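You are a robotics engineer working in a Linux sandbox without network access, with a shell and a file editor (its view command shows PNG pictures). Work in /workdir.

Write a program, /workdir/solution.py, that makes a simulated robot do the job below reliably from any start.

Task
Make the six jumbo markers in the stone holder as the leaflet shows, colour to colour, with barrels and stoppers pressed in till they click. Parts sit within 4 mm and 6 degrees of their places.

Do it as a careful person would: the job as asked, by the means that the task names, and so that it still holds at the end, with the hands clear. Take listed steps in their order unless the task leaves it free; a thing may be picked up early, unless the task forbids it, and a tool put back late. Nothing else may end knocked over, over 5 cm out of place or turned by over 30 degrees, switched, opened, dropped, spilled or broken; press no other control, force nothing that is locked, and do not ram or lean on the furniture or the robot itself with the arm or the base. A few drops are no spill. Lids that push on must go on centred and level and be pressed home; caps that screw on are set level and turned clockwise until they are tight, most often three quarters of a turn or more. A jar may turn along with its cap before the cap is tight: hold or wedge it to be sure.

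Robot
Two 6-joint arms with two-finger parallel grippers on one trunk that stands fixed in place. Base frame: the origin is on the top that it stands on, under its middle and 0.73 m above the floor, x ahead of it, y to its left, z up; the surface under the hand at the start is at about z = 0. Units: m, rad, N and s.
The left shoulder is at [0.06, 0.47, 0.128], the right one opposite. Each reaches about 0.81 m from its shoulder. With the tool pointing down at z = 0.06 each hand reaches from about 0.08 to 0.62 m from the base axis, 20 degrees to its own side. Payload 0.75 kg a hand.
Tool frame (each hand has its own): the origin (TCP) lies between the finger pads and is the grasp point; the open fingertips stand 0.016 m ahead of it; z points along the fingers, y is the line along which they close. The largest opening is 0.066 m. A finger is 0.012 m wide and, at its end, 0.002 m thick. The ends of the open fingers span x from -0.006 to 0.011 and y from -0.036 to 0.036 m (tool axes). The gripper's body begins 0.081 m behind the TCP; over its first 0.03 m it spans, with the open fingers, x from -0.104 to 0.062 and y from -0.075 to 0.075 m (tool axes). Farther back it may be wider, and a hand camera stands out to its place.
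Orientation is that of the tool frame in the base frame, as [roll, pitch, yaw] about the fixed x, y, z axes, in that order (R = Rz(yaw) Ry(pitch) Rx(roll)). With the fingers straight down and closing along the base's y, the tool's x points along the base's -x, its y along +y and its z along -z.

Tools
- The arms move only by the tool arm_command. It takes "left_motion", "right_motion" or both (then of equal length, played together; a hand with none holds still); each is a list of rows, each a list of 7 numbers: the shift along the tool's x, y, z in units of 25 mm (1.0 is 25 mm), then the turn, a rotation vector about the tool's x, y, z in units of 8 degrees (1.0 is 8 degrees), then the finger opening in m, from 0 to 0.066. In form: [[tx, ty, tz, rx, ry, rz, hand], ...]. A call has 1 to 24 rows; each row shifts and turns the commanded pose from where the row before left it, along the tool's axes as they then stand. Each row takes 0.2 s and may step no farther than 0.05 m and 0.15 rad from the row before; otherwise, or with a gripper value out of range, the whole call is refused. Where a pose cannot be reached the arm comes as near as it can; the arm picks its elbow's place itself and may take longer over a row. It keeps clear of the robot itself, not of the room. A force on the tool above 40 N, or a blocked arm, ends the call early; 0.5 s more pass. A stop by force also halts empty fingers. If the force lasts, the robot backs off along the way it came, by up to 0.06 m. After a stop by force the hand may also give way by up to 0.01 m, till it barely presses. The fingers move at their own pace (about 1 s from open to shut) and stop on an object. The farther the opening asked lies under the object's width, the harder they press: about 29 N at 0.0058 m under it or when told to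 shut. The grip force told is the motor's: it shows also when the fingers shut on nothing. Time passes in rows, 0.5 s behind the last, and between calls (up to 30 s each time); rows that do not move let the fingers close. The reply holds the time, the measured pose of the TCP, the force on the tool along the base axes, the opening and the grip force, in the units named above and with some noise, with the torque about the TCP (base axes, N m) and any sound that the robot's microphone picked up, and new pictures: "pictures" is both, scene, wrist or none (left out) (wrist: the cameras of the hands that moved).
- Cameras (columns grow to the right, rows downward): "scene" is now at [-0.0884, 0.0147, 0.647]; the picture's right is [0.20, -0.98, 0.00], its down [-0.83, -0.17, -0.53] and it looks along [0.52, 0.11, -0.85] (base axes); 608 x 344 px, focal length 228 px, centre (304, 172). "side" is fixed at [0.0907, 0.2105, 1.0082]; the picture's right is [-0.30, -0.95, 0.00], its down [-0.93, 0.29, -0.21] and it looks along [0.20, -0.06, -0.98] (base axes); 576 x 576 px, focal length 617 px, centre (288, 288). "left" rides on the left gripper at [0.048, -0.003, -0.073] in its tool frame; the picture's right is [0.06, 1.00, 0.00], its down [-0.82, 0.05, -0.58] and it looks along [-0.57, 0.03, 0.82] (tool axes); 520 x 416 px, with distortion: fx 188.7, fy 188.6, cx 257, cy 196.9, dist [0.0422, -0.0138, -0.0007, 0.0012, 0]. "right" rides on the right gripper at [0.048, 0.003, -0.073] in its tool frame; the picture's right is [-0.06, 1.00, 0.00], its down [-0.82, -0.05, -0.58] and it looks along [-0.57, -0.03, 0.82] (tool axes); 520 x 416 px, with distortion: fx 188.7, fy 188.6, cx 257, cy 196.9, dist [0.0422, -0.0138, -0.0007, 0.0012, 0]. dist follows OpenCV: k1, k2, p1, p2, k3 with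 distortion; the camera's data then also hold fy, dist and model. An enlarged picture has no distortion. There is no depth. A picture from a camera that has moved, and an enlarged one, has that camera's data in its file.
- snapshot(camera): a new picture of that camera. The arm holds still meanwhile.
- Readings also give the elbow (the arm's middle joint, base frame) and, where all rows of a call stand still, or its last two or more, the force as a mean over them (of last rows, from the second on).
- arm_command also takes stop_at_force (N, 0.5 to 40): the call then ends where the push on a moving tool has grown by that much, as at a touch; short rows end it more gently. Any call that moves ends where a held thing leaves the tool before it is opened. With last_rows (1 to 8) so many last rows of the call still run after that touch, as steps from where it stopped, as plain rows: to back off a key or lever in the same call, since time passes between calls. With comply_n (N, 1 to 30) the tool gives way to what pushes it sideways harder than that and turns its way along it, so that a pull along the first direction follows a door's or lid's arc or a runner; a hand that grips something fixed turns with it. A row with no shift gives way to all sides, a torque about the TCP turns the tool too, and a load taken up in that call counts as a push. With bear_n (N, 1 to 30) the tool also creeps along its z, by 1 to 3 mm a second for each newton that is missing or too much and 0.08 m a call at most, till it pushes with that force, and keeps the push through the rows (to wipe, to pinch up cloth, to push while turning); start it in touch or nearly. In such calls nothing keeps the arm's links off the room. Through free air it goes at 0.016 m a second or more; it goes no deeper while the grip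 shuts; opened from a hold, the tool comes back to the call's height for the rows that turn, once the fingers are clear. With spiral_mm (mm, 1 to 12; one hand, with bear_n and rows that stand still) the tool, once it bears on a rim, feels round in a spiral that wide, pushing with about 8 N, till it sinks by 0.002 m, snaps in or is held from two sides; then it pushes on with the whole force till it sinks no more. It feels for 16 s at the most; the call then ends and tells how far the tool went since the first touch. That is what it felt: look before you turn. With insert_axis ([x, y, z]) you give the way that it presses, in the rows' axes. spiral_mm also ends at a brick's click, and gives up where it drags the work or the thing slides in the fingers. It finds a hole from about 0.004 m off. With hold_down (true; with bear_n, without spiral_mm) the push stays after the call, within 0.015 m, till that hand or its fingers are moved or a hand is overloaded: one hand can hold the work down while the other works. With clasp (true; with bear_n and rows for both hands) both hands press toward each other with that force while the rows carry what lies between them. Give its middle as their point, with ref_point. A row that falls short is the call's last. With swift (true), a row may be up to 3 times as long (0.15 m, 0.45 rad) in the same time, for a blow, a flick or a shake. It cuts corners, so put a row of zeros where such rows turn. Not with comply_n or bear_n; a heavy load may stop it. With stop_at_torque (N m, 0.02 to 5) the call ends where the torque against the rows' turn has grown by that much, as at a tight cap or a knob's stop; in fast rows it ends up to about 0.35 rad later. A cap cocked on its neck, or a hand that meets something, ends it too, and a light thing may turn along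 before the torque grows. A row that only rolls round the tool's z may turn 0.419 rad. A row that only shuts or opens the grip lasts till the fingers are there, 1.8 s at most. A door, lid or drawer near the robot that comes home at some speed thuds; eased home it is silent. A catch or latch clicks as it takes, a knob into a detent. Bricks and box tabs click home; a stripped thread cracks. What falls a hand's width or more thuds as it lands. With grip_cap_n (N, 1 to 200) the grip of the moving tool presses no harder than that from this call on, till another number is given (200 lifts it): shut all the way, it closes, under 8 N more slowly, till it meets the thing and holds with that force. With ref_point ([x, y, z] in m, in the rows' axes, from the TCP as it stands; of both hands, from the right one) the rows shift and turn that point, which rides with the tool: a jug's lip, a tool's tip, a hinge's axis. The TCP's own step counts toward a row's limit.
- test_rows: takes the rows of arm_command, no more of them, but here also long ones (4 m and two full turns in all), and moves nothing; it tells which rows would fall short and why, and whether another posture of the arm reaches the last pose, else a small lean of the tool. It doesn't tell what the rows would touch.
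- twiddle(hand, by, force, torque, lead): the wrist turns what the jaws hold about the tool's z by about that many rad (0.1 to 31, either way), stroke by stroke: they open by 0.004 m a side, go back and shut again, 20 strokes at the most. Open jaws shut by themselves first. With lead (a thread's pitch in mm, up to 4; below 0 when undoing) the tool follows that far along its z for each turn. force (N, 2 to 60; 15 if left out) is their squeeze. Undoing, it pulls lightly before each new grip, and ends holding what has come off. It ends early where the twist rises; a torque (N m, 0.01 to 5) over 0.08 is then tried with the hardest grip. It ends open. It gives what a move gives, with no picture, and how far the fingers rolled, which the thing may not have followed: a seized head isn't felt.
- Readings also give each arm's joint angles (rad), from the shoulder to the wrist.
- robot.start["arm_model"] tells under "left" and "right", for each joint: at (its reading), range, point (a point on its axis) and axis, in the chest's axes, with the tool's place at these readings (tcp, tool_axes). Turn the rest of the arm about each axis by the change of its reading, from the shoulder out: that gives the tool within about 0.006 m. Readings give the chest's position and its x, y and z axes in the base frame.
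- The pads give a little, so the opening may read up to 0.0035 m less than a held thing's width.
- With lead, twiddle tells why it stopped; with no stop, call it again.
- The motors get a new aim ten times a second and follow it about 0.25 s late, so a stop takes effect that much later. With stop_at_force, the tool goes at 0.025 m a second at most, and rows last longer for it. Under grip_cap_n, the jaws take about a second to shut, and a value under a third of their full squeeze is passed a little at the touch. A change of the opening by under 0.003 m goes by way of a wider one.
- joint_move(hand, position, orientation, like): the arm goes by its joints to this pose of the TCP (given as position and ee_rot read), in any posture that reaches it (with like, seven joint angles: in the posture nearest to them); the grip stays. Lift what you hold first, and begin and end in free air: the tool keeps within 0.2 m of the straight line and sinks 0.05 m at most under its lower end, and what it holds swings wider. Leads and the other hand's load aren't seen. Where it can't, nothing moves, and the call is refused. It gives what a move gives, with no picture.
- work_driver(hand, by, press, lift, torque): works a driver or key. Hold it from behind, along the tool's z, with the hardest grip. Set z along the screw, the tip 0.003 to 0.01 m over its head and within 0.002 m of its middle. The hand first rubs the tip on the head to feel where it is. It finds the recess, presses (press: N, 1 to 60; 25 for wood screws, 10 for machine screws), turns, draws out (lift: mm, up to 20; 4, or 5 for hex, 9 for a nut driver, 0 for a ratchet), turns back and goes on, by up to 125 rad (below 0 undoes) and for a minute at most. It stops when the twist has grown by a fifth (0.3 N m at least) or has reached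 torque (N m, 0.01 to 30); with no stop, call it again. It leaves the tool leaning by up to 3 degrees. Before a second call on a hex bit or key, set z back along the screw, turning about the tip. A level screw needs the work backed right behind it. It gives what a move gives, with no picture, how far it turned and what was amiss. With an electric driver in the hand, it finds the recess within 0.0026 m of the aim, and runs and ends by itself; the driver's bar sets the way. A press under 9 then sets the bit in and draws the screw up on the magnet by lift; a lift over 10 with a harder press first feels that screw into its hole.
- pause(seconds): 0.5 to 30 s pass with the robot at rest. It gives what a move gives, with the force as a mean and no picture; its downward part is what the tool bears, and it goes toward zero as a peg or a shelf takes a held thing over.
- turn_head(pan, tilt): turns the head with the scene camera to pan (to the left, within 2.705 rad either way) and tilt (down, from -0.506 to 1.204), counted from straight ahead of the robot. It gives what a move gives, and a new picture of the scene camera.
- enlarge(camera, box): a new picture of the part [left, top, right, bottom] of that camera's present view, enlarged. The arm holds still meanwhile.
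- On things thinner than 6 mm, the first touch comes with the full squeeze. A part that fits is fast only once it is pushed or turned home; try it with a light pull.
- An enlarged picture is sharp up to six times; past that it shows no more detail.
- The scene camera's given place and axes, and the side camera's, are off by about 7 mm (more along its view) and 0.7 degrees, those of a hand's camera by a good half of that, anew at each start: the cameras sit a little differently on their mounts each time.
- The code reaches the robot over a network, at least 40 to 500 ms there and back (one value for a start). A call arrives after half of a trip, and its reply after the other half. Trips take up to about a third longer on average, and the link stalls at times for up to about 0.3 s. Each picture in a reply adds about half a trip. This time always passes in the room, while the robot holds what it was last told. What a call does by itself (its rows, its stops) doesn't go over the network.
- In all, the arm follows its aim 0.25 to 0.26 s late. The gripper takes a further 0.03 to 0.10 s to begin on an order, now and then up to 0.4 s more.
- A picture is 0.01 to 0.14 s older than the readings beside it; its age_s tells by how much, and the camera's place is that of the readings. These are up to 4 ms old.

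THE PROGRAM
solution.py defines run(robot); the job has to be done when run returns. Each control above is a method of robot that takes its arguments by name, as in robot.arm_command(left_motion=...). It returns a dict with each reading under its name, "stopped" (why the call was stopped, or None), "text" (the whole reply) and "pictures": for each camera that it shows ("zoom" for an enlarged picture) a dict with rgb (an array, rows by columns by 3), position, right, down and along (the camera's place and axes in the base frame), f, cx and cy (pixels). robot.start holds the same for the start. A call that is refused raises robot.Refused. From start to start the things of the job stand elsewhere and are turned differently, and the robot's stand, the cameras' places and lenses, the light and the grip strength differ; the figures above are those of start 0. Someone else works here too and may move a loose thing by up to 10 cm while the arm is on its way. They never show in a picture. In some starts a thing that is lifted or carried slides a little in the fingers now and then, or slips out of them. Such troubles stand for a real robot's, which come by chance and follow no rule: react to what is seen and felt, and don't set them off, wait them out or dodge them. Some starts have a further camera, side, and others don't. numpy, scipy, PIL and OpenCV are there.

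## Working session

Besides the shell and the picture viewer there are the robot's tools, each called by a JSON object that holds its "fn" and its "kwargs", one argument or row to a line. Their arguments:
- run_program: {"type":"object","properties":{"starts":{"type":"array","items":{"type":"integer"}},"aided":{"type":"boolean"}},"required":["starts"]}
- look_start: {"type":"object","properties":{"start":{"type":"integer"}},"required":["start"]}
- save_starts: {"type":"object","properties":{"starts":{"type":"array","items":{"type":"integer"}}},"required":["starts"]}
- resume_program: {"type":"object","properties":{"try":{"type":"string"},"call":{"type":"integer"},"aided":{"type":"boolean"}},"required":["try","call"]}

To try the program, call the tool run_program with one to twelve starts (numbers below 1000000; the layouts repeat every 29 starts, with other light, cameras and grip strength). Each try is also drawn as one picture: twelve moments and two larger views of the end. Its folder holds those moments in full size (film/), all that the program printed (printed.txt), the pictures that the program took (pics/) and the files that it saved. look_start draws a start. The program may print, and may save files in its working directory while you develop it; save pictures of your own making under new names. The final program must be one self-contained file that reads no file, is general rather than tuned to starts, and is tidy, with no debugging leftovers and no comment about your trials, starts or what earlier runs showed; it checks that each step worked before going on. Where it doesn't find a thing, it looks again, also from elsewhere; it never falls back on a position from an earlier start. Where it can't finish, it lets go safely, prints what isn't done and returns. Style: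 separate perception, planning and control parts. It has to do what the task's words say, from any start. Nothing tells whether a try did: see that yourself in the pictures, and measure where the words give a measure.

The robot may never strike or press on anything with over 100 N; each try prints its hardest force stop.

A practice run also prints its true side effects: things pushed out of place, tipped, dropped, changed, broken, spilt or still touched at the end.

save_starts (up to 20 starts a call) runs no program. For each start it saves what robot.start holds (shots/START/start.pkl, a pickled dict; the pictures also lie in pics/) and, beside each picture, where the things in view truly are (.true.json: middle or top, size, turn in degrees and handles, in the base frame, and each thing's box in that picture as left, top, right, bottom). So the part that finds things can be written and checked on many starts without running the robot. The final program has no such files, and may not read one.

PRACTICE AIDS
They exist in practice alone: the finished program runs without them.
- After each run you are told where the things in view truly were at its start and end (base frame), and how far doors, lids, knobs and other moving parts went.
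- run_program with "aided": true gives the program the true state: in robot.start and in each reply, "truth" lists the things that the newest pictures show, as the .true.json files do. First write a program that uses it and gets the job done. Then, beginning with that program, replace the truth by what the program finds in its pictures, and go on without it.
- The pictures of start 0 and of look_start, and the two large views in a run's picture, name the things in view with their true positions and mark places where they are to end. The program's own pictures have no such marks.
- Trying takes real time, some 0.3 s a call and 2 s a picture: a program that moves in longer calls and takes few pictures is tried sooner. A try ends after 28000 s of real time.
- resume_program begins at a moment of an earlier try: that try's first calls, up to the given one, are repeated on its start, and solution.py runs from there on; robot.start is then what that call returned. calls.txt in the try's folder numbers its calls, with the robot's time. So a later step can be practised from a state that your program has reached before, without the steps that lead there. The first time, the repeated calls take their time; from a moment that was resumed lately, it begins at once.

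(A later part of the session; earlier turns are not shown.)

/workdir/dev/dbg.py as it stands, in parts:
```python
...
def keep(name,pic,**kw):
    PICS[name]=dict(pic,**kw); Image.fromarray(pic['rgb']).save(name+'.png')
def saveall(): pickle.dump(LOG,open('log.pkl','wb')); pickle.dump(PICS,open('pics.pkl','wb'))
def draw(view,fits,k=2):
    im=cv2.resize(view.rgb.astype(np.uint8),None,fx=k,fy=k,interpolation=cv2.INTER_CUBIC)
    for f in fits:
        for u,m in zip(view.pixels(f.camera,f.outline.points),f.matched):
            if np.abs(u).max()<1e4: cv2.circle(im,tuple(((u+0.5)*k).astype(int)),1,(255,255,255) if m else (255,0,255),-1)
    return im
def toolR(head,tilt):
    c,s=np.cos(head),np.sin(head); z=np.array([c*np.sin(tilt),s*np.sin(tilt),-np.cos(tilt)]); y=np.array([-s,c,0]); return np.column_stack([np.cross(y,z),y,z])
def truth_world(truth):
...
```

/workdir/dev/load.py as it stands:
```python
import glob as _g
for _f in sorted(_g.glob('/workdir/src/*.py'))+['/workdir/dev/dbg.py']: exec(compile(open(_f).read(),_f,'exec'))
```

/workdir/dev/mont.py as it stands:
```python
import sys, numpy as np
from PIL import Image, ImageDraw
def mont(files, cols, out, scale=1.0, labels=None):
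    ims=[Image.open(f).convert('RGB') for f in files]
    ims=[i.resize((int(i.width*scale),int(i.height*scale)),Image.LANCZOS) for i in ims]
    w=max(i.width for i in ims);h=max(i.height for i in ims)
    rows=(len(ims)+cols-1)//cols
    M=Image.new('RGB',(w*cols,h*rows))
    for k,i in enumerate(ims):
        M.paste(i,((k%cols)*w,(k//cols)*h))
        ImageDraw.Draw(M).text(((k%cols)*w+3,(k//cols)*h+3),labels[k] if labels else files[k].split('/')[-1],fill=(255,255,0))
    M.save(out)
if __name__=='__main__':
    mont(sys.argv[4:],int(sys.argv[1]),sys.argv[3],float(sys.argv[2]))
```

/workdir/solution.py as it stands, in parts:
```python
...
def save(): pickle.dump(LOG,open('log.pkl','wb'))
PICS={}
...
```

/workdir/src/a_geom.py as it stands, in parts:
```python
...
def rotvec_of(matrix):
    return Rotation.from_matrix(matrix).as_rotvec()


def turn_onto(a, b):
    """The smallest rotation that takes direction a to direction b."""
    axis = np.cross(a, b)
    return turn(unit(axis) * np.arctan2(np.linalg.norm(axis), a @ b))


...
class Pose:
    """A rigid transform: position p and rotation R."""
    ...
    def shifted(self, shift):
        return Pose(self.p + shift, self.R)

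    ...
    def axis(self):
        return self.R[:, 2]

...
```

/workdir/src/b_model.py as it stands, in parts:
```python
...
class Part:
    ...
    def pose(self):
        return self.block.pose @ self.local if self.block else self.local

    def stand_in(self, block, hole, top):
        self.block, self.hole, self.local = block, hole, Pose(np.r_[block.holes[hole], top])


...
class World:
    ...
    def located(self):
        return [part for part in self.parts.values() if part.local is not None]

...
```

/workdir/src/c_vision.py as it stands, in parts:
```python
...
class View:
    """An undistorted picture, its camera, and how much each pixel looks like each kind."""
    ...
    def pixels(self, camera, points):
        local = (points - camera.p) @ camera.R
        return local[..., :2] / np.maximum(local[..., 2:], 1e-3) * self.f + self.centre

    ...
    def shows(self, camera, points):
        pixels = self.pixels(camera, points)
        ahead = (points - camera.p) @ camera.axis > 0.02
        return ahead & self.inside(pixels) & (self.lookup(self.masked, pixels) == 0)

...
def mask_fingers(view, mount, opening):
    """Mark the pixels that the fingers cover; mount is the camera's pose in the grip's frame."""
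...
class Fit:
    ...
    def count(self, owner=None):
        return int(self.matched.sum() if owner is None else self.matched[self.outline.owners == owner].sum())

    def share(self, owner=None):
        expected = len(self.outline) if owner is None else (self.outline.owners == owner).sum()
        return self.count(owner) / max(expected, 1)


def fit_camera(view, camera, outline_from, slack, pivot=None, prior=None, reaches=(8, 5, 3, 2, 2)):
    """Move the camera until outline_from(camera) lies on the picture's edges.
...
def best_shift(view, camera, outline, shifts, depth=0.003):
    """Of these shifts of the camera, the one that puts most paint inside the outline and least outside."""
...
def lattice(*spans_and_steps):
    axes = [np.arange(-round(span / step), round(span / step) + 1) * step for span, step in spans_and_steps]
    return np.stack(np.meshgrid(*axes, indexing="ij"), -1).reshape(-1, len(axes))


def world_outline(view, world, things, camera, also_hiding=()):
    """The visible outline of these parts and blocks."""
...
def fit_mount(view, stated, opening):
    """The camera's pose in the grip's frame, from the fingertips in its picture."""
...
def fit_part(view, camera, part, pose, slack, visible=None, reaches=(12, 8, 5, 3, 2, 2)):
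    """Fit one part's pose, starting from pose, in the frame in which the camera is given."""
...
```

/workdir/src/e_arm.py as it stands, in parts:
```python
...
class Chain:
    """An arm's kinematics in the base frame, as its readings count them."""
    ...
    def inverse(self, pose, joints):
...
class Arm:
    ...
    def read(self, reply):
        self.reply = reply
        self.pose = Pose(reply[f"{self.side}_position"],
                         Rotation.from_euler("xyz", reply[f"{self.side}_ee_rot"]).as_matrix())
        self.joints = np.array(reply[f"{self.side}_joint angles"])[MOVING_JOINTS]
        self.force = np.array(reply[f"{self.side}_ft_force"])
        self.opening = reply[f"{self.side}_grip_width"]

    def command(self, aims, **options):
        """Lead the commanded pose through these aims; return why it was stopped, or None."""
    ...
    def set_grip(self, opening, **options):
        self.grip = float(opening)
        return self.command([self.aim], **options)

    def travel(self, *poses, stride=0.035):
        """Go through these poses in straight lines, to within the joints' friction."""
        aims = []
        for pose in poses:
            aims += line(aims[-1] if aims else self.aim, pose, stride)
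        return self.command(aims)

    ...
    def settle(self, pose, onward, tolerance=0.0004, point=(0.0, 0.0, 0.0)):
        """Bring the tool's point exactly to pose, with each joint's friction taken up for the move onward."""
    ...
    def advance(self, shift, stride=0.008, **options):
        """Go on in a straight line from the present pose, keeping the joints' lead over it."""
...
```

View /workdir/dev/m1.png

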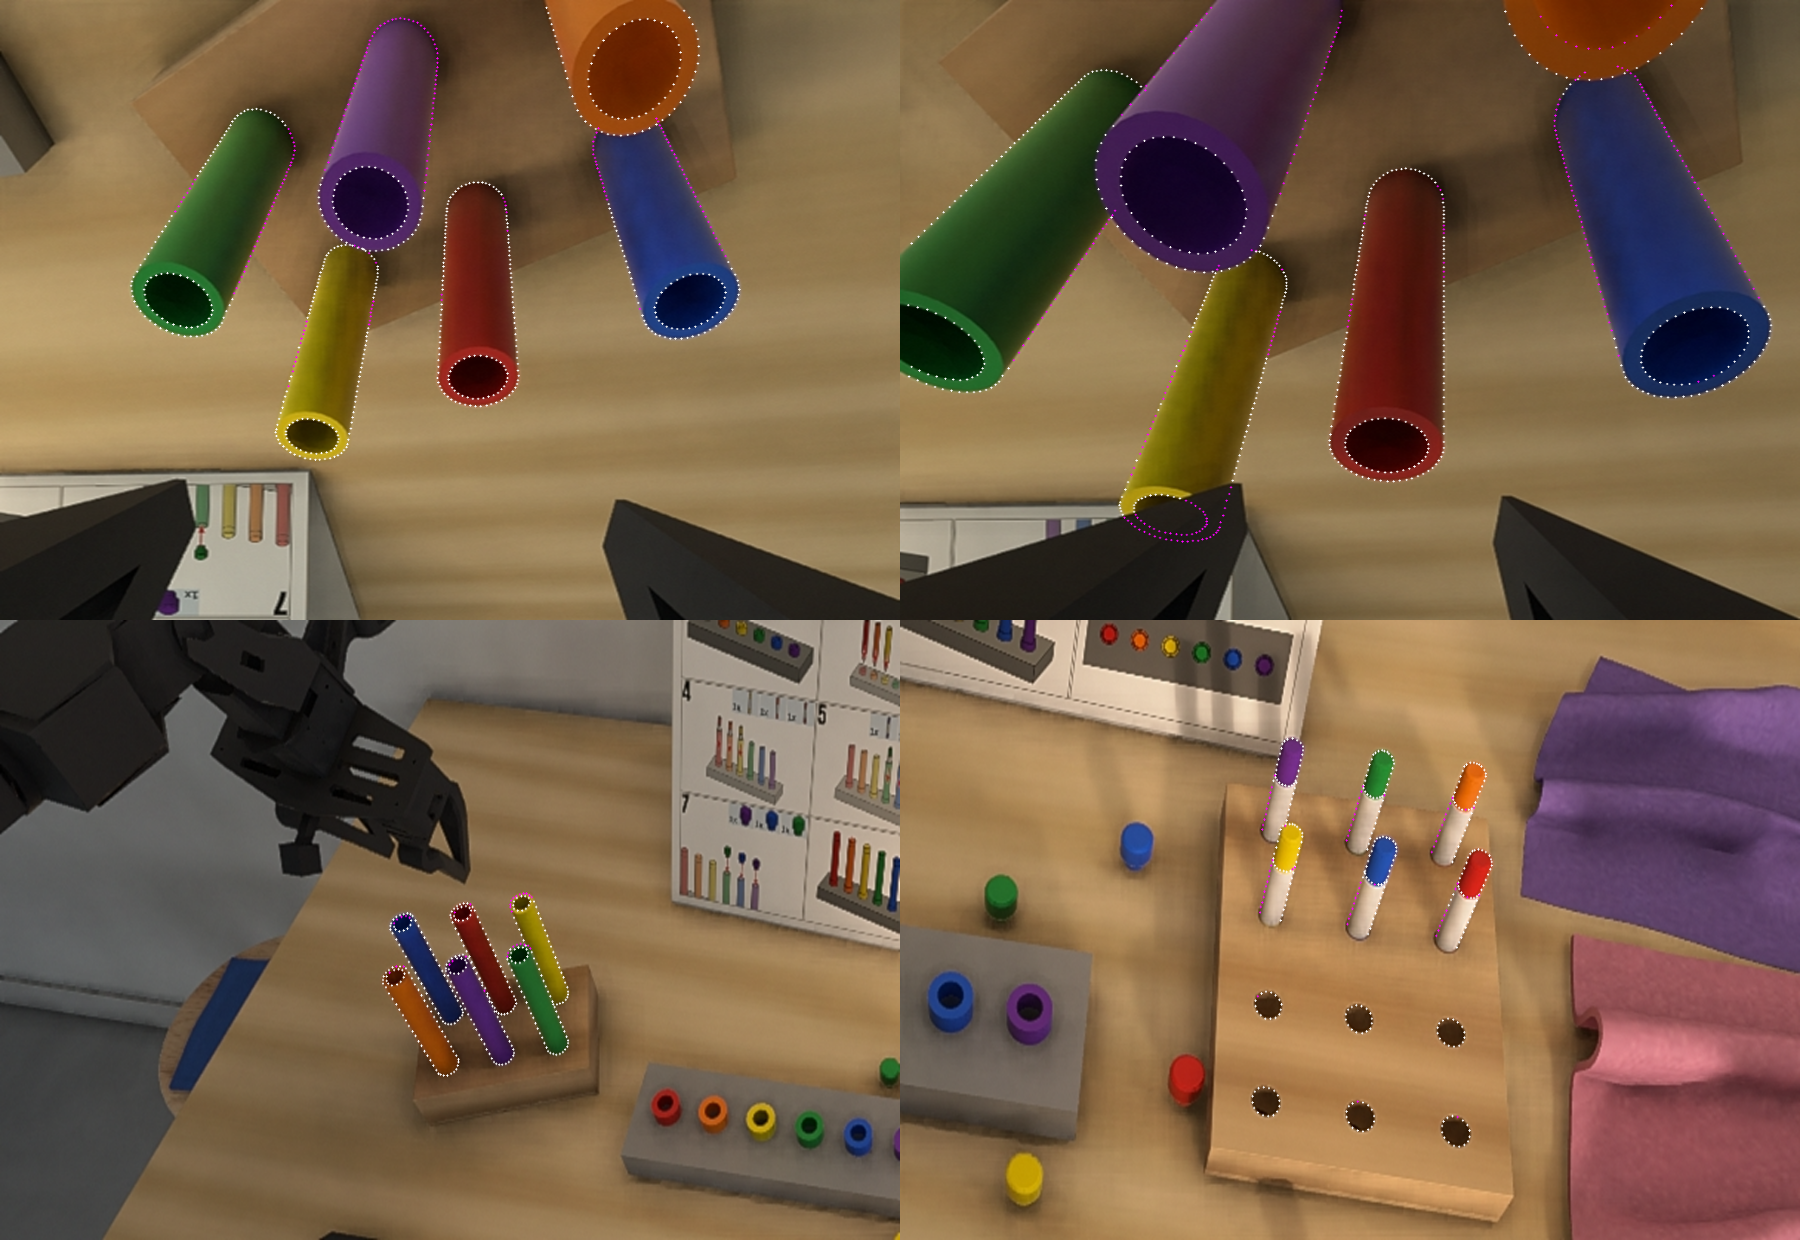

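```bash
cd /workdir; cat > dev/build.sh <<'E'
#!/bin/bash
# usage: build.sh [extra files]   (no extras = final program)
cd /workdir; cat src/*.py "$@" > solution.py; python3 -m py_compile solution.py && wc -l solution.py
E
chmod +x dev/build.sh
cat > dev/hand0.py <<'E'
GRIP=Pose((0.0029,0,0.0008))
class Hand(Arm):
    def __init__(s,robot,side,world):
        super().__init__(robot,side); s.world=world; s.raw=robot.start['pictures'][side]
        s.mount=(s.pose@GRIP).inverse()@View(s.raw).stated; s.dp=np.zeros(3); s.dR=np.eye(3); s.held=None; s.k=0
    def true(s):
        g=s.pose@GRIP; return Pose(g.p+s.dp,s.dR@g.R)
    def reading(s,T): return Pose(T.p-s.dp,s.dR.T@T.R)@GRIP.inverse()
    def shot(s,name,zoom=1.8,cy=0):
        hw,hh=260/zoom,208/zoom; cy=max(cy,hh)
        pic=s.robot.enlarge(camera=s.side,box=[257-hw,cy-hh,257+hw,cy+hh])['pictures']['zoom']; s.k+=1; s.name=f'{s.side[0]}{s.k:02d}_{name}'
        keep(s.name,pic,p=s.pose.p,R=s.pose.R,w=s.opening,mount=(s.mount.p,s.mount.R)); return View(pic)
    def calibrate(s):
        v=s.shot('cal',2.2,170); f=fit_mount(v,s.mount,s.opening); s.mount=f.camera; print('mount',s.mount.p*1000,f.share())
    def look(s,things,name,span=0.02,held=True):
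        v=s.shot(name); mask_fingers(v,s.mount,s.opening); fits=[]; hide=[]
        cam0=s.true()@s.mount
        if s.held:
            s.inhand,f=fit_part(v,s.mount,s.held,s.inhand,(0.003,0.05)); fits.append(f)
            print('  held',s.inhand.p*1000,'axis',np.degrees(np.arctan2(s.inhand.axis[:2],-s.inhand.axis[2])),f.count(),round(f.share(),2))
        def of(cam): return world_outline(v,s.world,things,cam,[(s.held.shape,cam@s.mount.inverse()@s.inhand)] if s.held else [])
        cam=best_shift(v,cam0,of(cam0),lattice((span,span/10),(span,span/10),(span,span/4)))
        f=fit_camera(v,cam,of,(0.01,0.02),prior=cam0); fits.append(f)
        T=f.camera@s.mount.inverse(); g=s.pose@GRIP; s.dp=T.p-g.p; s.dR=T.R@g.R.T
        print('look',s.name,f.count(),round(f.share(),2),'dp',s.dp*1000,'dR',np.degrees(rotvec_of(s.dR)),'stated',(s.pose.inverse()@v.stated).p*1000)
        PICS[s.name].update(cam=(f.camera.p,f.camera.R),inhand=(s.inhand.p,s.inhand.R) if s.held else None)
        Image.fromarray(draw(v,fits)).save('d_'+s.name+'.png'); return v,f
    def head(s,p): return np.arctan2(p[1]-s.chain.points[0][1],p[0]-s.chain.points[0][0])
    def pick(s,part,tilt,depth,b=0.004,dh=0.0,opening=0.04,hover=0.03,things=None):
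        R=toolR(s.head(part.pose.p)+dh,tilt)
        def G(): return Pose(part.pose.p-UP*depth-R[:,2]*(TIP-b),R)
        s.grip=opening; z=max(s.aim.p[2],0.2)
        A=s.reading(G()); s.travel(Pose([*s.aim.p[:2],z],s.aim.R),Pose([*A.p[:2],z],A.R),A.shifted(UP*(depth+hover)))
        things=things or [part.block]+[p for p in s.world.located() if p.block is part.block]
        s.look(things,'pick')
        s.settle(s.reading(G()).shifted(UP*(depth+0.008)),-UP*0.02,0.0007)
        v,f=s.look(things,'pick',0.004)
        P,f=fit_part(v,f.camera,part,part.pose,(0.002,0.02),lambda X:v.shows(f.camera,X)); print('  own fit',(P.p-part.pose.p)*1000,P.axis,f.share())
        part.local=part.block.pose.inverse()@P if part.block else P
        s.advance(s.reading(G()).p-s.pose.p); print('  grasp miss',(s.true().p-G().p)*1000)
        s.set_grip(0.0); s.inhand=s.true().inverse()@part.pose; s.held=part; part.local=None; part.block=None
        print('  expect',s.inhand.p*1000,np.degrees(np.arctan2(s.inhand.axis[:2],-s.inhand.axis[2])))
    def over(s,point,tilt,dh=0.0):
        R=toolR(s.head(point)+dh,tilt); R=turn_onto(R@s.inhand.axis,UP)@R
        return s.reading(Pose(point+UP*s.held.shape.length-R@s.inhand.p,R))
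    def tip(s): return (s.true()@s.inhand)([0,0,-s.held.shape.length])
    def tip_in_tool(s): return (GRIP@s.inhand)([0,0,-s.held.shape.length])
def far(robot,cam,P,k,name):
    c=robot.start['pictures'][cam]; v=View(c); u=v.pixels(v.stated,np.array(P,float)); hw,hh=v.width/2/k,v.height/2/k
    u=np.clip(u,[hw,hh],[v.width-hw,v.height-hh]); keep(name,robot.enlarge(camera=cam,box=[float(x) for x in (u[0]-hw,u[1]-hh,u[0]+hw,u[1]+hh)])['pictures']['zoom'])
E
cat > dev/x1.py <<'E'
def run(robot):
    try: go(robot)
    finally: saveall()
def go(robot):
    w=truth_world(robot.start['truth']); L=Hand(robot,'left',w); L.calibrate()
    for c,tilt in ((0,0.3),(1,0.15)):
        part=w.parts[BARREL,c]; L.pick(part,tilt,0.016)
        L.advance(UP*0.05); L.travel(L.aim.shifted(UP*0.07))
        mouth=w.parts[CAP,c].pose.p; things=[w.holder]+[p for p in w.located() if p.block is w.holder]
        L.travel(L.over(mouth+UP*0.08,tilt)); L.travel(L.over(mouth+UP*0.025,tilt))
        far(robot,'scene',mouth+UP*0.07,4,f'sc{c}'); far(robot,'side',mouth+UP*0.07,4,f'sd{c}')
        L.look(things,'place')
        for i in range(2):
            L.settle(L.over(mouth+UP*0.004,tilt),-UP*0.03,point=L.tip_in_tool()); L.look(things,'place',0.003); print('  tip miss',(L.tip()-mouth)*1000)
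        for i in range(6):
            L.advance(-UP*0.005); print('  tip',(L.tip()-mouth)*1000)
        L.look(things,'in',0.003)
        for i in range(6):
            L.command([L.aim.shifted(-UP*0.004)]); print('  tip',(L.tip()-mouth)*1000)
            if 'click' in L.reply['text']: break
        L.look(things,'in',0.003); far(robot,'scene',mouth+UP*0.07,4,f'sc{c}b')
        L.command([L.pose]); L.set_grip(0.035); L.held=None; L.advance(UP*0.04)
        print([t for t in L.reply['truth'] if t['name']==f'{COLOURS[c]} marker barrel'])
        part.stand_in(w.holder,c,0.152)
E
dev/build.sh dev/dbg.py dev/hand0.py dev/x1.py
```

```text
759 solution.py
```

{"fn": "run_program", "kwargs": {
  "starts": [0],
  "aided": true
}}

```text
start 0: the program ran to its end; ended at 111 s after 91 calls; force stops 0; side effects: none; picture: runs/007_start0/film.png
truly, at the start (base frame, m): stone marker holder middle [0.286, 0.15, 0.02], turned -90.0 degrees; red ink core middle [0.362, -0.176, 0.047], turned -90.0 degrees; orange ink core middle [0.41, -0.176, 0.047], turned -90.0 degrees; yellow ink core middle [0.362, -0.08, 0.047], turned -90.0 degrees; green ink core middle [0.41, -0.128, 0.047], turned -90.0 degrees; blue ink core middle [0.362, -0.128, 0.047], turned -90.0 degrees; purple ink core middle [0.41, -0.08, 0.047], turned -90.0 degrees; red marker barrel middle [0.353, 0.429, 0.071], turned -70.0 degrees; red end stopper middle [0.277, -0.04, 0.011], turned -147.0 degrees; orange marker barrel middle [0.292, 0.458, 0.071], turned -70.0 degrees; orange end stopper middle [0.178, 0.013, 0.011], turned -59.0 degrees; yellow marker barrel middle [0.369, 0.384, 0.071], turned -70.0 degrees; yellow end stopper middle [0.218, 0.039, 0.011], turned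 -107.0 degrees; green marker barrel middle [0.324, 0.367, 0.071], turned -70.0 degrees; green end stopper middle [0.358, 0.07, 0.011], turned -52.0 degrees; blue marker barrel middle [0.337, 0.474, 0.071], turned -70.0 degrees
truly, at the end (base frame, m): stone marker holder middle [0.286, 0.15, 0.02], turned -90.0 degrees; red ink core middle [0.362, -0.176, 0.047], turned -90.0 degrees; orange ink core middle [0.41, -0.176, 0.047], turned -90.0 degrees; yellow ink core middle [0.362, -0.08, 0.047], turned -90.0 degrees; green ink core middle [0.41, -0.128, 0.047], turned -90.0 degrees; blue ink core middle [0.362, -0.128, 0.047], turned -90.0 degrees; purple ink core middle [0.41, -0.08, 0.047], turned -90.0 degrees; red marker barrel middle [0.286, 0.255, 0.076], turned -109.0 degrees; red end stopper middle [0.277, -0.04, 0.011], turned -147.0 degrees; orange marker barrel middle [0.387, 0.269, 0.009], turned -126.0 degrees; orange end stopper middle [0.178, 0.013, 0.011], turned -59.0 degrees; yellow marker barrel middle [0.368, 0.384, 0.071], turned -70.0 degrees; yellow end stopper middle [0.218, 0.039, 0.011], turned -107.0 degrees; green marker barrel middle [0.323, 0.367, 0.071], turned -79.0 degrees; green end stopper middle [0.358, 0.07, 0.011], turned -52.0 degrees; blue marker barrel middle [0.336, 0.474, 0.071], turned -70.0 degrees
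3 -0.3  2.1] w=16.8 gf=29.6]  
  held [-1.06  0.34  9.39] axis [-17.18   0.14] 108 0.59
look l13_place 334 0.74 dp [-0.66  2.35 12.17] dR [-2.   -0.59  0.32] stated [ 46.86  -2.13 -72.29]
  tip miss [-1.31  1.57  1.87]
   [l t=95.2 n=1 p=[284.6 213.3 177.5] e=[-1.96  1.77  3.7 ] f=[-0.1 -0.1  3.5] w=16.8 gf=29.5]  
  tip [-1.48  1.89 -2.53]
   [l t=95.9 n=1 p=[285.3 212.6 172.7] e=[-1.22  1.03  3.91] f=[-1.1  0.1  2.7] w=16.8 gf=29.1]  
  tip [-0.7   0.89 -7.33]
   [l t=96.7 n=1 p=[285.3 212.8 168.1] e=[-1.18  1.19  4.32] f=[ 0.4 -0.3  2. ] w=16.8 gf=29.1]  
  tip [ -0.88   1.3  -11.93]
   [l t=97.5 n=1 p=[285.3 212.6 164.8] e=[-1.13  0.94  6.02] f=[-1.  -0.4  6.9] w=16.8 gf=28.9]  
  tip [ -0.7    0.89 -15.23]
   [l t=98.3 n=1 p=[287.3 210.9 164.3] e=[ 0.93 -0.82 10.52] f=[ 0.5 -1.  12.2] w=16.8 gf=29.0]  
  tip [  2.97  -2.34 -15.69]
   [l t=99.0 n=1 p=[289.1 209.  164. ] e=[ 2.83 -2.84 15.21] f=[ 2.2 -1.4 17.4] w=16.8 gf=29.4]  
  tip [  6.14  -5.83 -15.93]
  held [-2.02  0.31  6.78] axis [-21.68   0.52] 105 0.58
look l14_in 333 0.7 dp [-0.88  1.91 12.2 ] dR [-1.99 -0.59  0.29] stated [ 47.2   -2.14 -71.87]
   [l t=101.2 n=1 p=[290.3 207.4 163.3] e=[ 4.03 -4.44 18.51] f=[ 2.9 -1.9 21.4] w=16.8 gf=29.0]  
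  tip [  1.11  -2.19 -13.77]
   [l t=102.0 n=1 p=[291.8 205.3 162.6] e=[ 5.53 -6.54 21.81] f=[ 4.7 -3.6 25. ] w=16.8 gf=29.3]  
  tip [  3.96  -5.84 -14.5 ]
   [l t=102.8 n=1 p=[292.7 204.1 161.9] e=[ 6.43 -7.74 25.11] f=[ 3.2 -3.3 25.4] w=16.8 gf=29.1]  
  tip [  5.75  -8.09 -15.2 ]
   [l t=103.5 n=1 p=[293.9 202.9 161.3] e=[ 7.63 -8.94 28.51] f=[ 3.2 -2.9 27.5] w=16.8 gf=29.1]  
  tip [  7.84 -10.33 -15.78]
   [l t=104.3 n=1 p=[295.3 201.5 160.5] e=[  9.03 -10.34  31.71] f=[ 3.3 -3.8 30.8] w=16.8 gf=29.6]  
  tip [ 10.49 -13.19 -16.54]
   [l t=105.1 n=1 p=[296.  200.3 159.7] e=[  9.73 -11.54  34.91] f=[ 4.5 -3.7 31.4] w=16.8 gf=29.3]  
  tip [ 12.   -15.33 -17.3 ]
  held [ 4.63  0.2  10.03] axis [-26.94  -0.06] 66 0.36
look l15_in 352 0.76 dp [-1.38  1.82 13.09] dR [-1.77 -0.75  0.26] stated [ 47.21  -2.31 -71.98]
   [l t=107.8 n=1 p=[293.3 204.  151.9] e=[-2.7  3.7 -7.8] f=[ 0.5  0.5 -3.5] w=16.8 gf=29.2]  
   [l t=108.8 n=1 p=[293.7 203.5 153.6] e=[-2.3  3.2 -6.1] f=[-0.4 -0.9 -3.3] w=34.4 gf=0.1]  
   [l t=110.6 n=6 p=[293.4 201.8 193.4] e=[-2.08  1.06 -6.42] f=[ 0.9 -0.5 -3.9] w=34.4 gf=0.1]  
[{'name': 'orange marker barrel', 'centre': [0.387, 0.269, 0.009], 'size': [0.019, 0.019, 0.13], 'yaw': -126.0, 'tilt': 90, 'foot_top_z': [-0.004, 0.022]}]
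```

```bash
cd /workdir; R=runs/007_start0; head -92 $R/printed.txt | sed 's/  */ /g; s/gf=[0-9.]*//; s/stated.*//' | cut -c1-170; ls $R | tr '\n' ' '; python3 dev/mont.py 3 0.6 dev/m1.png $R/d_l04_place.png $R/d_l06_place.png $R/d_l08_in.png $R/d_l13_place.png $R/d_l14_in.png $R/d_l15_in.png; python3 dev/mont.py 3 1 dev/m2.png $R/sc0.png $R/sc1.png $R/sc1b.png
```

```text
mount [ 50.22 1.75 -77.28] 1.0
 [l t=4.2 n=12 p=[350.8 429.7 180.3] e=[-1.24 0.59 1.21] f=[ 0.3 -0.8 2.9] w=39.9 ] 
look l02_pick 534 0.69 dp [-0.41 -0. 0.21] dR [-0.35 -0.82 0.93] 
 [l t=7.0 n=4 p=[350.6 427. 151.3] e=[-0.3 -1. 0.86] f=[1. 0. 3.4] w=39.9 ] 
 [l t=8.6 n=5 p=[352.4 429.3 158. ] e=[-0.4 -0.77 2.01] f=[0.1 0.4 2.9] w=39.9 ] 
look l03_pick 464 0.64 dp [-0.47 0.06 0.24] dR [-0.26 -0.93 0.91] 
 own fit [ 0.87 -0.13 -0.94] [0. 0. 1.] 0.9344262295081968
 [l t=11.8 n=4 p=[353.9 428.4 133.4] e=[ 0.31 -1.03 3.55] f=[ 0.3 -0.2 3. ] w=39.9 ] 
 grasp miss [ 0.51 -0.48 1.52]
 [l t=12.9 n=1 p=[354. 428.3 132.4] e=[ 0.41 -1.13 2.55] f=[ 0.5 -0.2 5.8] w=16.9 ] 
 expect [-3.93 0.48 -2.97] [-17.71 0.04]
 [l t=14.9 n=7 p=[351.8 429. 172.9] e=[-2.21 -0.61 -6.95] f=[ 1.1 -0.4 -4.2] w=16.7 ] 
 [l t=15.9 n=2 p=[352.1 429.2 241.1] e=[-1.91 -0.41 -8.75] f=[ 1.4 -0.2 -3.2] w=16.7 ] 
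 [l t=17.7 n=6 p=[283.6 259.3 256.9] e=[-2.3 4.52 -2.44] f=[-2.6 3.3 -2.5] w=16.7 ] 
 [l t=18.7 n=2 p=[287.8 256. 208.7] e=[1.9 1.22 4.36] f=[-0.6 -0.5 2.5] w=16.7 ] 
 held [-3.13 0.05 -4.02] axis [-14.28 -0.29] 129 0.7
look l04_place 357 0.97 dp [-0.4 -0.09 11.84] dR [-1.04 -0.53 0.43] 
 [l t=22.7 n=5 p=[285.9 254.6 168.3] e=[0.87 0.18 3.97] f=[ 0.7 -0.3 3.5] w=16.7 ] 
 [l t=24.3 n=5 p=[286.2 255.2 170.3] e=[0.27 0.81 3.36] f=[-1.1 0.8 0.9] w=16.7 ] 
 [l t=25.7 n=4 p=[287.3 254.9 171.4] e=[0.79 1.11 3.84] f=[-0.6 -0.3 3. ] w=16.7 ] 
 [l t=27.1 n=4 p=[286.6 253.7 171.2] e=[0.63 0.19 4.12] f=[ 0.3 -0.2 3.9] w=16.7 ] 
 [l t=28.4 n=4 p=[285.2 254. 171.6] e=[-0.95 -0.41 4.79] f=[ 1.2 -0.1 2.5] w=16.7 ] 
 held [-2.95 0.05 -4.26] axis [-14.19 -0.01] 152 0.83
look l05_place 256 0.95 dp [-0.4 -0.23 12.54] dR [-1.08 -0.5 0.44] 
 tip miss [-1.37 -1.62 5.56]
 [l t=31.2 n=4 p=[285.7 254.4 167.6] e=[-1.33 -1.97 4.15] f=[0.1 0. 2.9] w=16.7 ] 
 [l t=32.8 n=5 p=[287.3 256.3 170. ] e=[-0.99 -0.26 4.12] f=[-0.1 0.4 2.7] w=16.7 ] 
 [l t=34.1 n=4 p=[286. 254.6 170.8] e=[-1.94 -0.25 4.89] f=[ 0.1 -0.3 4.2] w=16.7 ] 
 [l t=35.5 n=4 p=[288.7 253.4 169.6] e=[-0.17 -1.46 4.46] f=[ 0.9 -1.1 2.9] w=16.7 ] 
 [l t=36.9 n=4 p=[287.2 254.2 170.5] e=[ 0.09 -1.86 4.91] f=[-0.2 -0.1 3.7] w=16.7 ] 
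 held [-3.16 0.05 -3.98] axis [-14.3 -0.04] 150 0.82
look l06_place 253 0.93 dp [-0.34 -0.21 12.45] dR [-1.04 -0.53 0.45] 
 tip miss [ 0.34 -0.5 4.15]
 [l t=39.2 n=1 p=[287. 254.6 165. ] e=[-0.05 -1.51 4.4 ] f=[0.1 0.4 2.4] w=16.7 ] 
 tip [ 0.14 -0.1 -1.35]
 [l t=39.9 n=1 p=[286.8 254.7 160.2] e=[-0.19 -1.45 4.59] f=[ 0.7 -0.1 2.8] w=16.7 ] 
 tip [-0.07 -0. -6.15]
 [l t=40.7 n=1 p=[287. 254.4 155.3] e=[ 0.07 -1.79 4.68] f=[-0.1 -0.7 4.7] w=16.7 ] 
 tip [ 0.31 -0.3 -11.05]
 [l t=41.5 n=1 p=[286.9 254.4 151.1] e=[ 0.02 -1.84 5.47] f=[-0.4 1.3 4.4] w=16.7 ] 
 tip [ 0.21 -0.3 -15.25]
 [l t=42.3 n=1 p=[287.1 254.1 147.5] e=[ 0.29 -2.19 6.86] f=[-1.3 1. 8.1] w=16.7 ] 
 tip [ 0.86 -0.86 -18.85]
 [l t=43.0 n=1 p=[288. 253.1 145.1] e=[ 1.27 -3.26 9.45] f=[ 0.6 -0.3 10.2] w=16.6 ] 
 tip [ 2.68 -2.73 -21.25]
 held [-3.47 0.04 -4.16] axis [-15.96 -0.05] 141 0.77
look l07_in 209 0.89 dp [-0.25 -0.26 12.56] dR [-1.14 -0.45 0.43] 
 [l t=45.2 n=1 p=[288. 253.3 141.3] e=[ 1.27 -3.06 9.65] f=[ 0. 0.3 10.2] w=16.6 ] 
 tip [ 0.22 -0.56 -24.68]
 [l t=45.9 n=1 p=[287.9 253.3 136.7] e=[ 1.17 -3.06 9.05] f=[-0.6 -0.6 10. ] w=16.6 ] heard: snap
 tip [ 0.12 -0.56 -29.28]
 [l t=46.7 n=1 p=[288.9 252.4 135.7] e=[ 2.17 -3.96 12.05] f=[-1.6 1.3 18.6] w=16.6 ] 
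 tip [ 1.67 -1.98 -30.29]
 [l t=47.5 n=1 p=[290.7 251.3 135.2] e=[ 3.97 -5.06 15.55] f=[-3.1 2.5 23.7] w=16.6 ] 
 tip [ 4.57 -4.13 -30.8 ]
 [l t=48.2 n=1 p=[292.1 250. 135. ] e=[ 5.37 -6.36 19.35] f=[-2.9 2.4 29. ] w=16.6 ] 
 tip [ 6.89 -6.3 -30.99]
 [l t=49.0 n=1 p=[293.5 248.8 134.5] e=[ 6.77 -7.56 22.85] f=[-2.8 2.2 33.1] w=16.6 ] 
 tip [ 9.49 -8.81 -31.46]
 held [-7.09 0.05 -1.19] axis [-26.88 -0.05] 87 0.48
look l08_in 245 0.93 dp [-0.6 -0.31 12.9 ] dR [-1.03 -0.52 0.34] 
 [l t=51.5 n=1 p=[293. 249.3 134.7] e=[-0.5 0.5 0.2] f=[-1.3 0.4 4.5] w=16.6 ] 
 [l t=52.9 n=1 p=[293.1 249.6 134.8] e=[-0.4 0.8 0.3] f=[-1. 0.6 -0.6] w=34.6 ] 
 [l t=54.7 n=6 p=[292.3 249. 167.7] e=[-1.2 0.22 -6.86] f=[ 0.9 -1.4 -3.1] w=34.6 ] 
[{'name': 'red marker barrel', 'centre': [0.286, 0.255, 0.076], 'size': [0.019, 0.019, 0.13], 'yaw': -110.0, 'tilt': 0, 'foot_top_z': [0.011, 0.141]}]
 [l t=56.9 n=8 p=[291.3 455. 171.3] e=[-1.78 -2.88 5.14] f=[ 0.5 -0.1 2.9] w=39.4 ] 
look l09_pick 348 0.76 dp [-0.62 -0.47 0.35] dR [-0.18 -0.92 0.75] 
 [l t=59.9 n=4 p=[290.2 457.3 155.3] e=[-1.67 -2.01 4.15] f=[ 0. -0.3 3.1] w=39.4 ] 
 [l t=61.3 n=4 p=[293.9 458.8 154.8] e=[-0.92 -1.23 2.27] f=[ 0.2 -0.3 2.7] w=39.4 ] 
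 [l t=62.7 n=4 p=[292.8 457. 156.4] e=[-1.27 -2.28 1.96] f=[ 0.3 -0.2 3.8] w=39.4 ] 
 [l t=64.0 n=4 p=[293.1 457.5 156. ] e=[-1.28 -2.81 1.26] f=[ 0.6 -0.4 3.2] w=39.4 ] 
look l10_pick 364 0.81 dp [-0.94 -0.31 0.31] dR [-0.12 -1.06 0.76] 
 own fit [-0.16 -0. 0.2 ] [-0. -0. 1.] 0.9161676646706587
 [l t=67.0 n=3 p=[293.4 458.6 133.7] e=[-0.99 -1.97 2.07] f=[-0.1 -0.6 3.5] w=39.4 ] 
 grasp miss [0.13 0.73 0.77]
 [l t=68.1 n=1 p=[292.6 458.8 132.5] e=[-1.79 -1.77 0.87] f=[ 1.3 -0.1 5.7] w=16.8 ] 
 expect [-3.18 -0.88 -4.13] [-8.64 0.1 ]
 [l t=70.2 n=7 p=[291.6 459.4 175.3] e=[-3.07 -1.36 -6.43] f=[ 1. -0.2 -3.2] w=16.8 ] 
 [l t=71.1 n=2 p=[291.5 460.3 244.7] e=[-3.17 -0.46 -7.03] f=[ 0. 0.7 -3.5] w=16.8 ] 
 [l t=73.3 n=8 p=[283.7 217.8 255.9] e=[-4.05 4.1 -2.41] f=[-2.9 3.4 -1.9] w=16.8 ] 
 [l t=74.3 n=2 p=[286.4 214.7 208.1] e=[-1.35 1. 4.79] f=[0.5 0.2 2.6] w=16.8 ] 
 held [-0.74 0.01 6.29] axis [-17.17 -0.62] 101 0.55
look l11_place 260 0.74 dp [-0.77 3.16 11.32] dR [-1.98 -0.64 0.35] 
 [l t=78.3 n=5 p=[286.6 211.5 179.3] e=[-0.67 0.05 4.33] f=[-0.6 0.3 1.1] w=16.8 ] 
 [l t=79.9 n=5 p=[287. 209.9 182.4] e=[-0.5 0.13 4.74] f=[ 0.9 -1.4 2.7] w=16.8 ] 
 [l t=81.3 n=4 p=[287.7 209.2 182.3] e=[ 0.39 -0.51 5.04] f=[ 0.1 -0.6 1.9] w=16.8 ] 
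 [l t=82.7 n=4 p=[283.9 209.7 182.4] e=[-2.52 -0.65 5.43] f=[ 0.4 -0.3 2.5] w=16.8 ] 
 [l t=84.0 n=4 p=[288.2 211.5 180.8] e=[-1.15 0.98 4.25] f=[-0.2 0.7 0.7] w=16.8 ] 
 held [-1.36 0.16 9.85] axis [-17.29 -0.01] 106 0.59
look l12_place 335 0.72 dp [-0.74 2.25 12.06] dR [-1.96 -0.52 0.45] 
 tip miss [ 0.56 -1.33 0.32]
 [l t=87.2 n=5 p=[284. 214. 181.8] e=[-1.99 0.58 4.31] f=[0.4 0. 3. ] w=16.8 ] 
calls.txt d_l02_pick.png d_l03_pick.png d_l04_place.png d_l05_place.png d_l06_place.png d_l07_in.png d_l08_in.png d_l09_pick.png d_l10_pick.png d_l11_place.png d_l12_place.png d_l13_place.png d_l14_in.png d_l15_in.png film film.png l01_cal.png l02_pick.png l03_pick.png l04_place.png l05_place.png l06_place.png l07_in.png l08_in.png l09_pick.png l10_pick.png l11_place.png l12_place.png l13_place.png l14_in.png l15_in.png log.pkl pics pics.pkl printed.txt sc0.png sc0b.png sc1.png sc1b.png sd0.png sd1.png solution.py 
```

View /workdir/dev/m1.png

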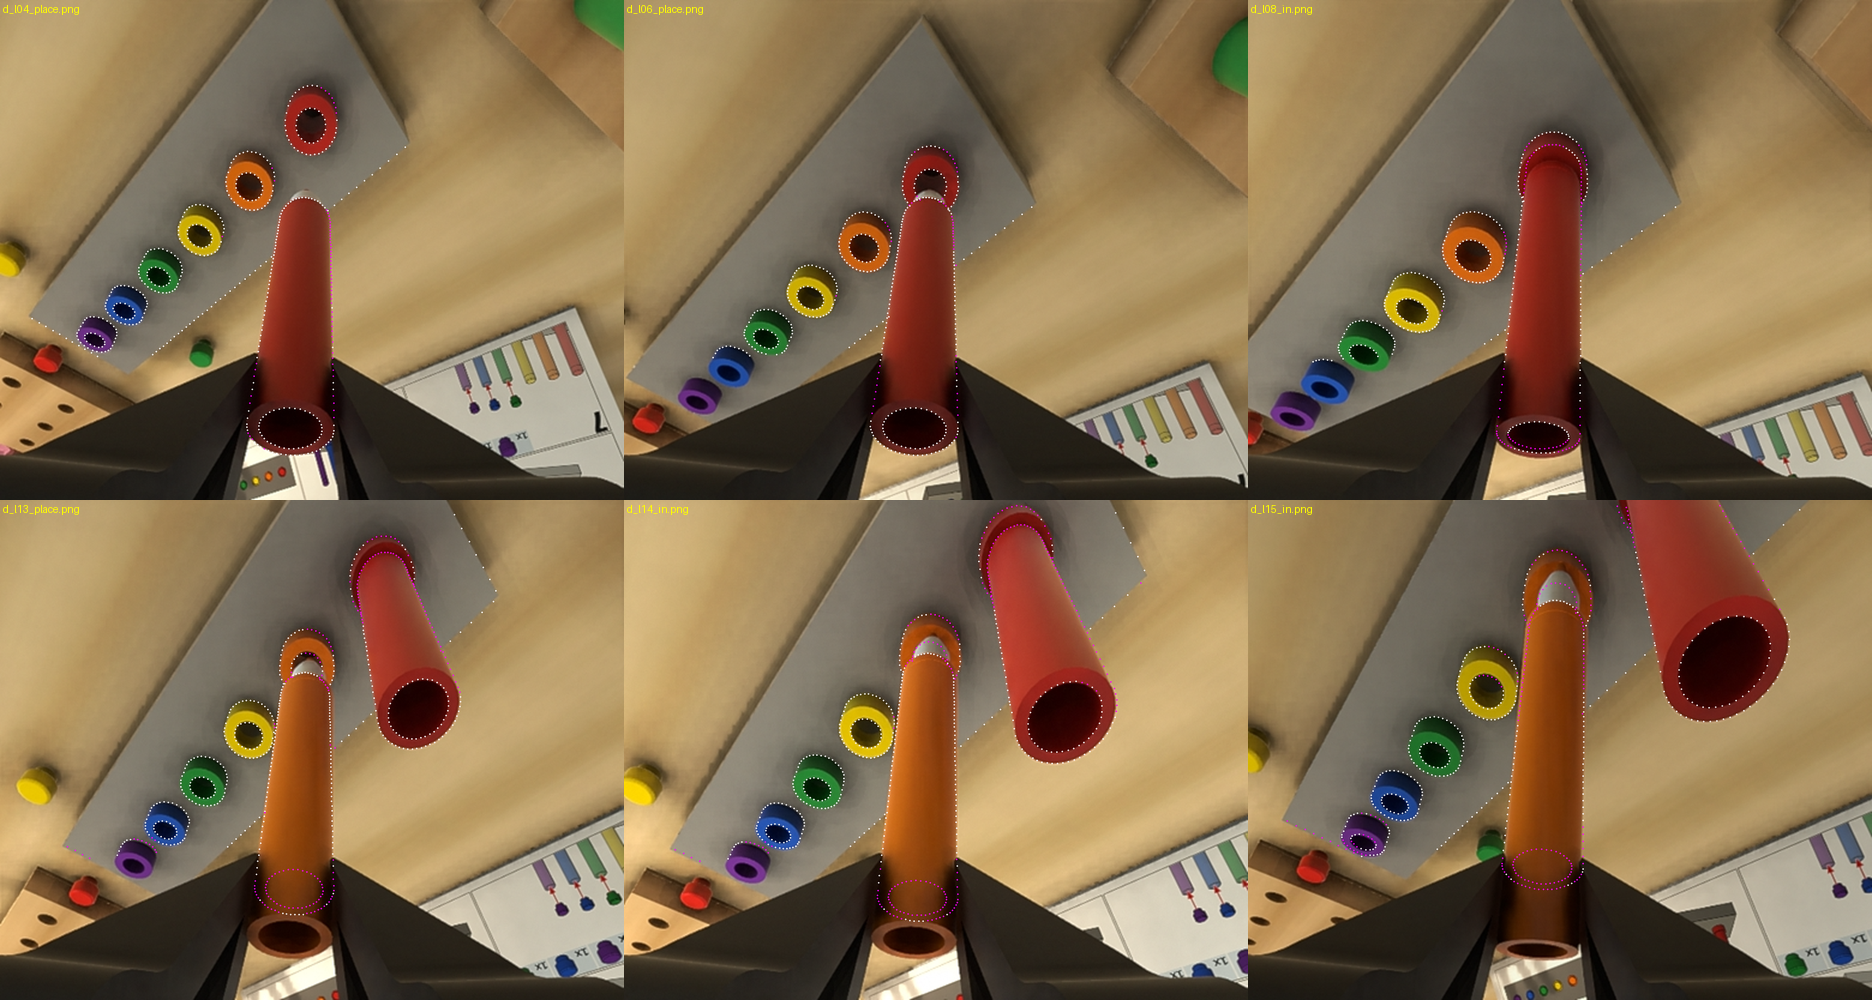

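View /workdir/dev/m2.png

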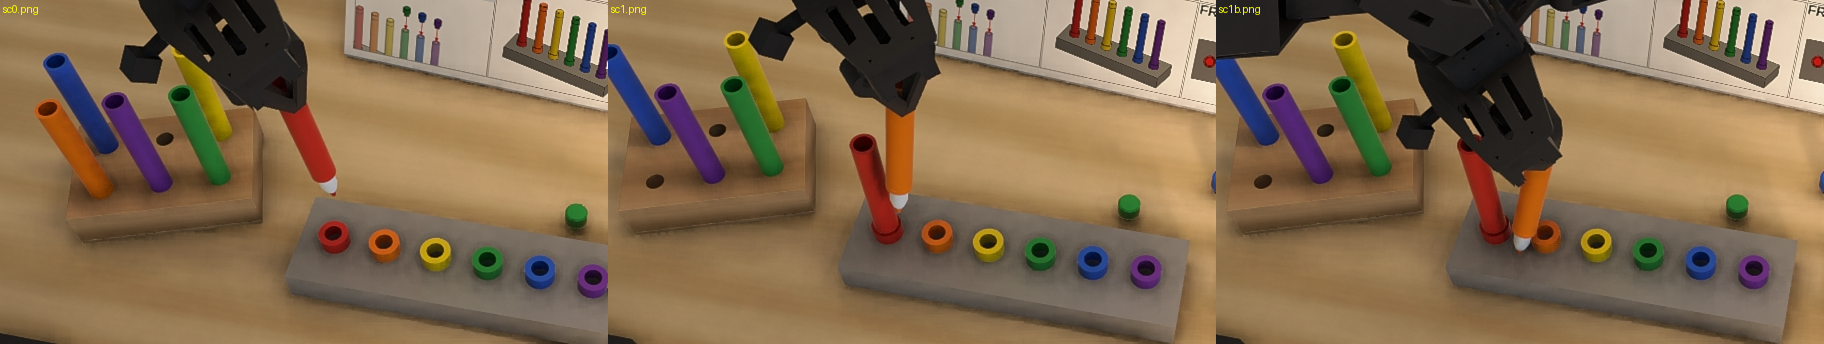

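```bash
cd /workdir
cat > dev/an9.py <<'E'
exec(open('/workdir/dev/load.py').read())
import sys
np.set_printoptions(precision=1, suppress=True, linewidth=200)
st=pickle.load(open('shots/0/start.pkl','rb')); K=Chain(st,'left')
L=pickle.load(open('runs/007_start0/log.pkl','rb')); prev=None
for l in L:
    r=l['r']; q=np.array(r['left_joint angles'])[MOVING_JOINTS]; T=Pose(r['left_position'],Rotation.from_euler('xyz',r['left_ee_rot']).as_matrix())
    qm=K.inverse(T,q); qc=K.inverse(Pose(*l['aim']),q)
    if prev is not None and 22<r['time']<46: print(r['time'],l['n'],'q',q.round(2).tolist(),'qm-qc',(qm-qc)*1000,'dqc',(qc-prev[0])*1000,'dqm',(qm-prev[1])*1000)
    prev=qc,qm
E
python3 dev/an9.py | sed 's/  */ /g'
```

```text
22.7 5 q [0.76, -0.28, 2.08, 0.0, 1.11, -0.0] qm-qc [ 0.2 -11.5 -0.6 -4.5 -4. 3.5] dqc [ 9.5 73.6 56.4 -11.4 -48.9 22.7] dqm [ 18.3 72.2 58.4 -18.6 -49.1 31.6]
24.3 5 q [0.76, -0.28, 2.08, 0.0, 1.12, -0.02] qm-qc [ -2.6 -12. 1.5 0.2 -2.7 -6.8] dqc [-2.2 -0.5 -8.4 0.5 8. -7.5] dqm [ -5. -1. -6.3 5.1 9.3 -17.8]
25.7 4 q [0.76, -0.28, 2.07, 0.0, 1.12, -0.0] qm-qc [ -4.4 -10. -2.4 0.1 2.1 -5.3] dqc [ 2.8 0.5 -2.1 -4.7 -1.3 10.3] dqm [ 1. 2.5 -6. -4.7 3.5 11.8]
27.1 4 q [0.76, -0.28, 2.08, -0.0, 1.11, 0.0] qm-qc [ 0. -9.8 -3.1 -3.2 0.5 1.7] dqc [ 1.8 -2. 3.9 0.1 -4.8 -1.5] dqm [ 6.2 -1.9 3.2 -3.3 -6.3 5.5]
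28.4 4 q [0.77, -0.28, 2.08, -0.0, 1.11, 0.0] qm-qc [ 7.2 -16.5 1.6 -7.3 -3.6 11.8] dqc [-4.4 -0.2 0.8 3.3 1.5 -7. ] dqm [ 2.8 -6.8 5.5 -0.7 -2.6 3.1]
31.2 4 q [0.77, -0.28, 2.09, -0.01, 1.1, 0.01] qm-qc [ 7.4 -13. 0.3 0.1 -5. 7.8] dqc [ 1.5 4.2 6.8 -13.9 -4.9 10.5] dqm [ 1.7 7.8 5.6 -6.5 -6.3 6.6]
32.8 5 q [0.75, -0.28, 2.08, 0.0, 1.12, -0.02] qm-qc [ -1.6 -13.9 0.8 7.6 -1.1 -8.4] dqc [ -5.4 1. -9.3 3.9 9. -11.8] dqm [-14.5 0. -8.9 11.5 12.8 -28. ]
34.1 4 q [0.76, -0.28, 2.08, -0.01, 1.12, 0.0] qm-qc [ 1. -15.9 -0.2 6.7 3.3 -0.7] dqc [ 9.1 0.9 -0.4 -7.5 -3.8 16.2] dqm [11.7 -1.1 -1.4 -8.5 0.6 23.9]
35.5 4 q [0.76, -0.27, 2.07, -0.01, 1.11, -0.0] qm-qc [ 1.7 -9. -5. 3.5 0.4 -0.7] dqc [-2.6 2. 1. 0.9 -4.4 -7.7] dqm [-1.9 9. -3.8 -2.2 -7.2 -7.7]
36.9 4 q [0.76, -0.27, 2.07, -0.0, 1.11, -0.01] qm-qc [ 0.4 -8.2 -7.2 6.5 1.1 -5.4] dqc [-0.7 -6.9 4.8 3.1 2.9 0. ] dqm [-2. -6.1 2.6 6.1 3.6 -4.7]
39.2 1 q [0.76, -0.27, 2.09, -0.0, 1.1, -0.0] qm-qc [ 0.2 -9.2 -4.5 6. -0.5 -3.4] dqc [ -0. 4. 13.4 -0. -17.5 0.1] dqm [ -0.2 3. 16.1 -0.5 -19.1 2. ]
39.9 1 q [0.76, -0.27, 2.1, -0.0, 1.08, -0.0] qm-qc [ 0.9 -10. -4.4 5.1 0.3 0.7] dqc [ -0. 4.4 13.2 -0. -17.6 0.1] dqm [ 0.8 3.5 13.3 -1. -16.8 4.2]
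40.7 1 q [0.76, -0.26, 2.12, -0.01, 1.06, 0.0] qm-qc [ 1.8 -9.6 -5. 4. -0.6 1.1] dqc [ 0. 4.7 13. -0. -17.7 0.1] dqm [ 0.9 5.1 12.4 -1.2 -18.5 0.5]
41.5 1 q [0.76, -0.26, 2.13, -0.01, 1.04, 0.0] qm-qc [ 2. -10.6 -6.8 3.9 2.3 1.4] dqc [ 0. 5. 12.7 -0.1 -17.7 0.1] dqm [ 0.3 3.9 10.9 -0.1 -14.9 0.4]
42.3 1 q [0.76, -0.26, 2.14, -0.01, 1.03, 0.0] qm-qc [ 3.2 -13.4 -8.5 2.2 2.7 4.4] dqc [ 0. 5.3 12.6 -0.1 -17.8 0.1] dqm [ 1.2 2.5 10.9 -1.8 -17.4 3.2]
43.0 1 q [0.76, -0.26, 2.15, -0.01, 1.01, 0.0] qm-qc [ 3.2 -17.8 -11.9 2.8 0.5 2.2] dqc [ -0. 5.5 12.4 -0.1 -17.9 0.2] dqm [ -0. 1.1 9. 0.5 -20.2 -2.1]
45.2 1 q [0.76, -0.25, 2.16, -0.01, 0.99, -0.0] qm-qc [ 2.7 -20.1 -10.2 2.9 -1. 1.5] dqc [ -0. 4.9 9.5 -0.1 -14.4 0.2] dqm [ -0.5 2.7 11.2 0.1 -15.9 -0.5]
45.9 1 q [0.76, -0.25, 2.17, -0.01, 0.98, -0.0] qm-qc [ 2.9 -20. -8.1 2.9 -3.1 1.8] dqc [ -0. 5.2 9.3 -0.1 -14.5 0.2] dqm [ 0.3 5.2 11.4 -0.2 -16.6 0.4]
```

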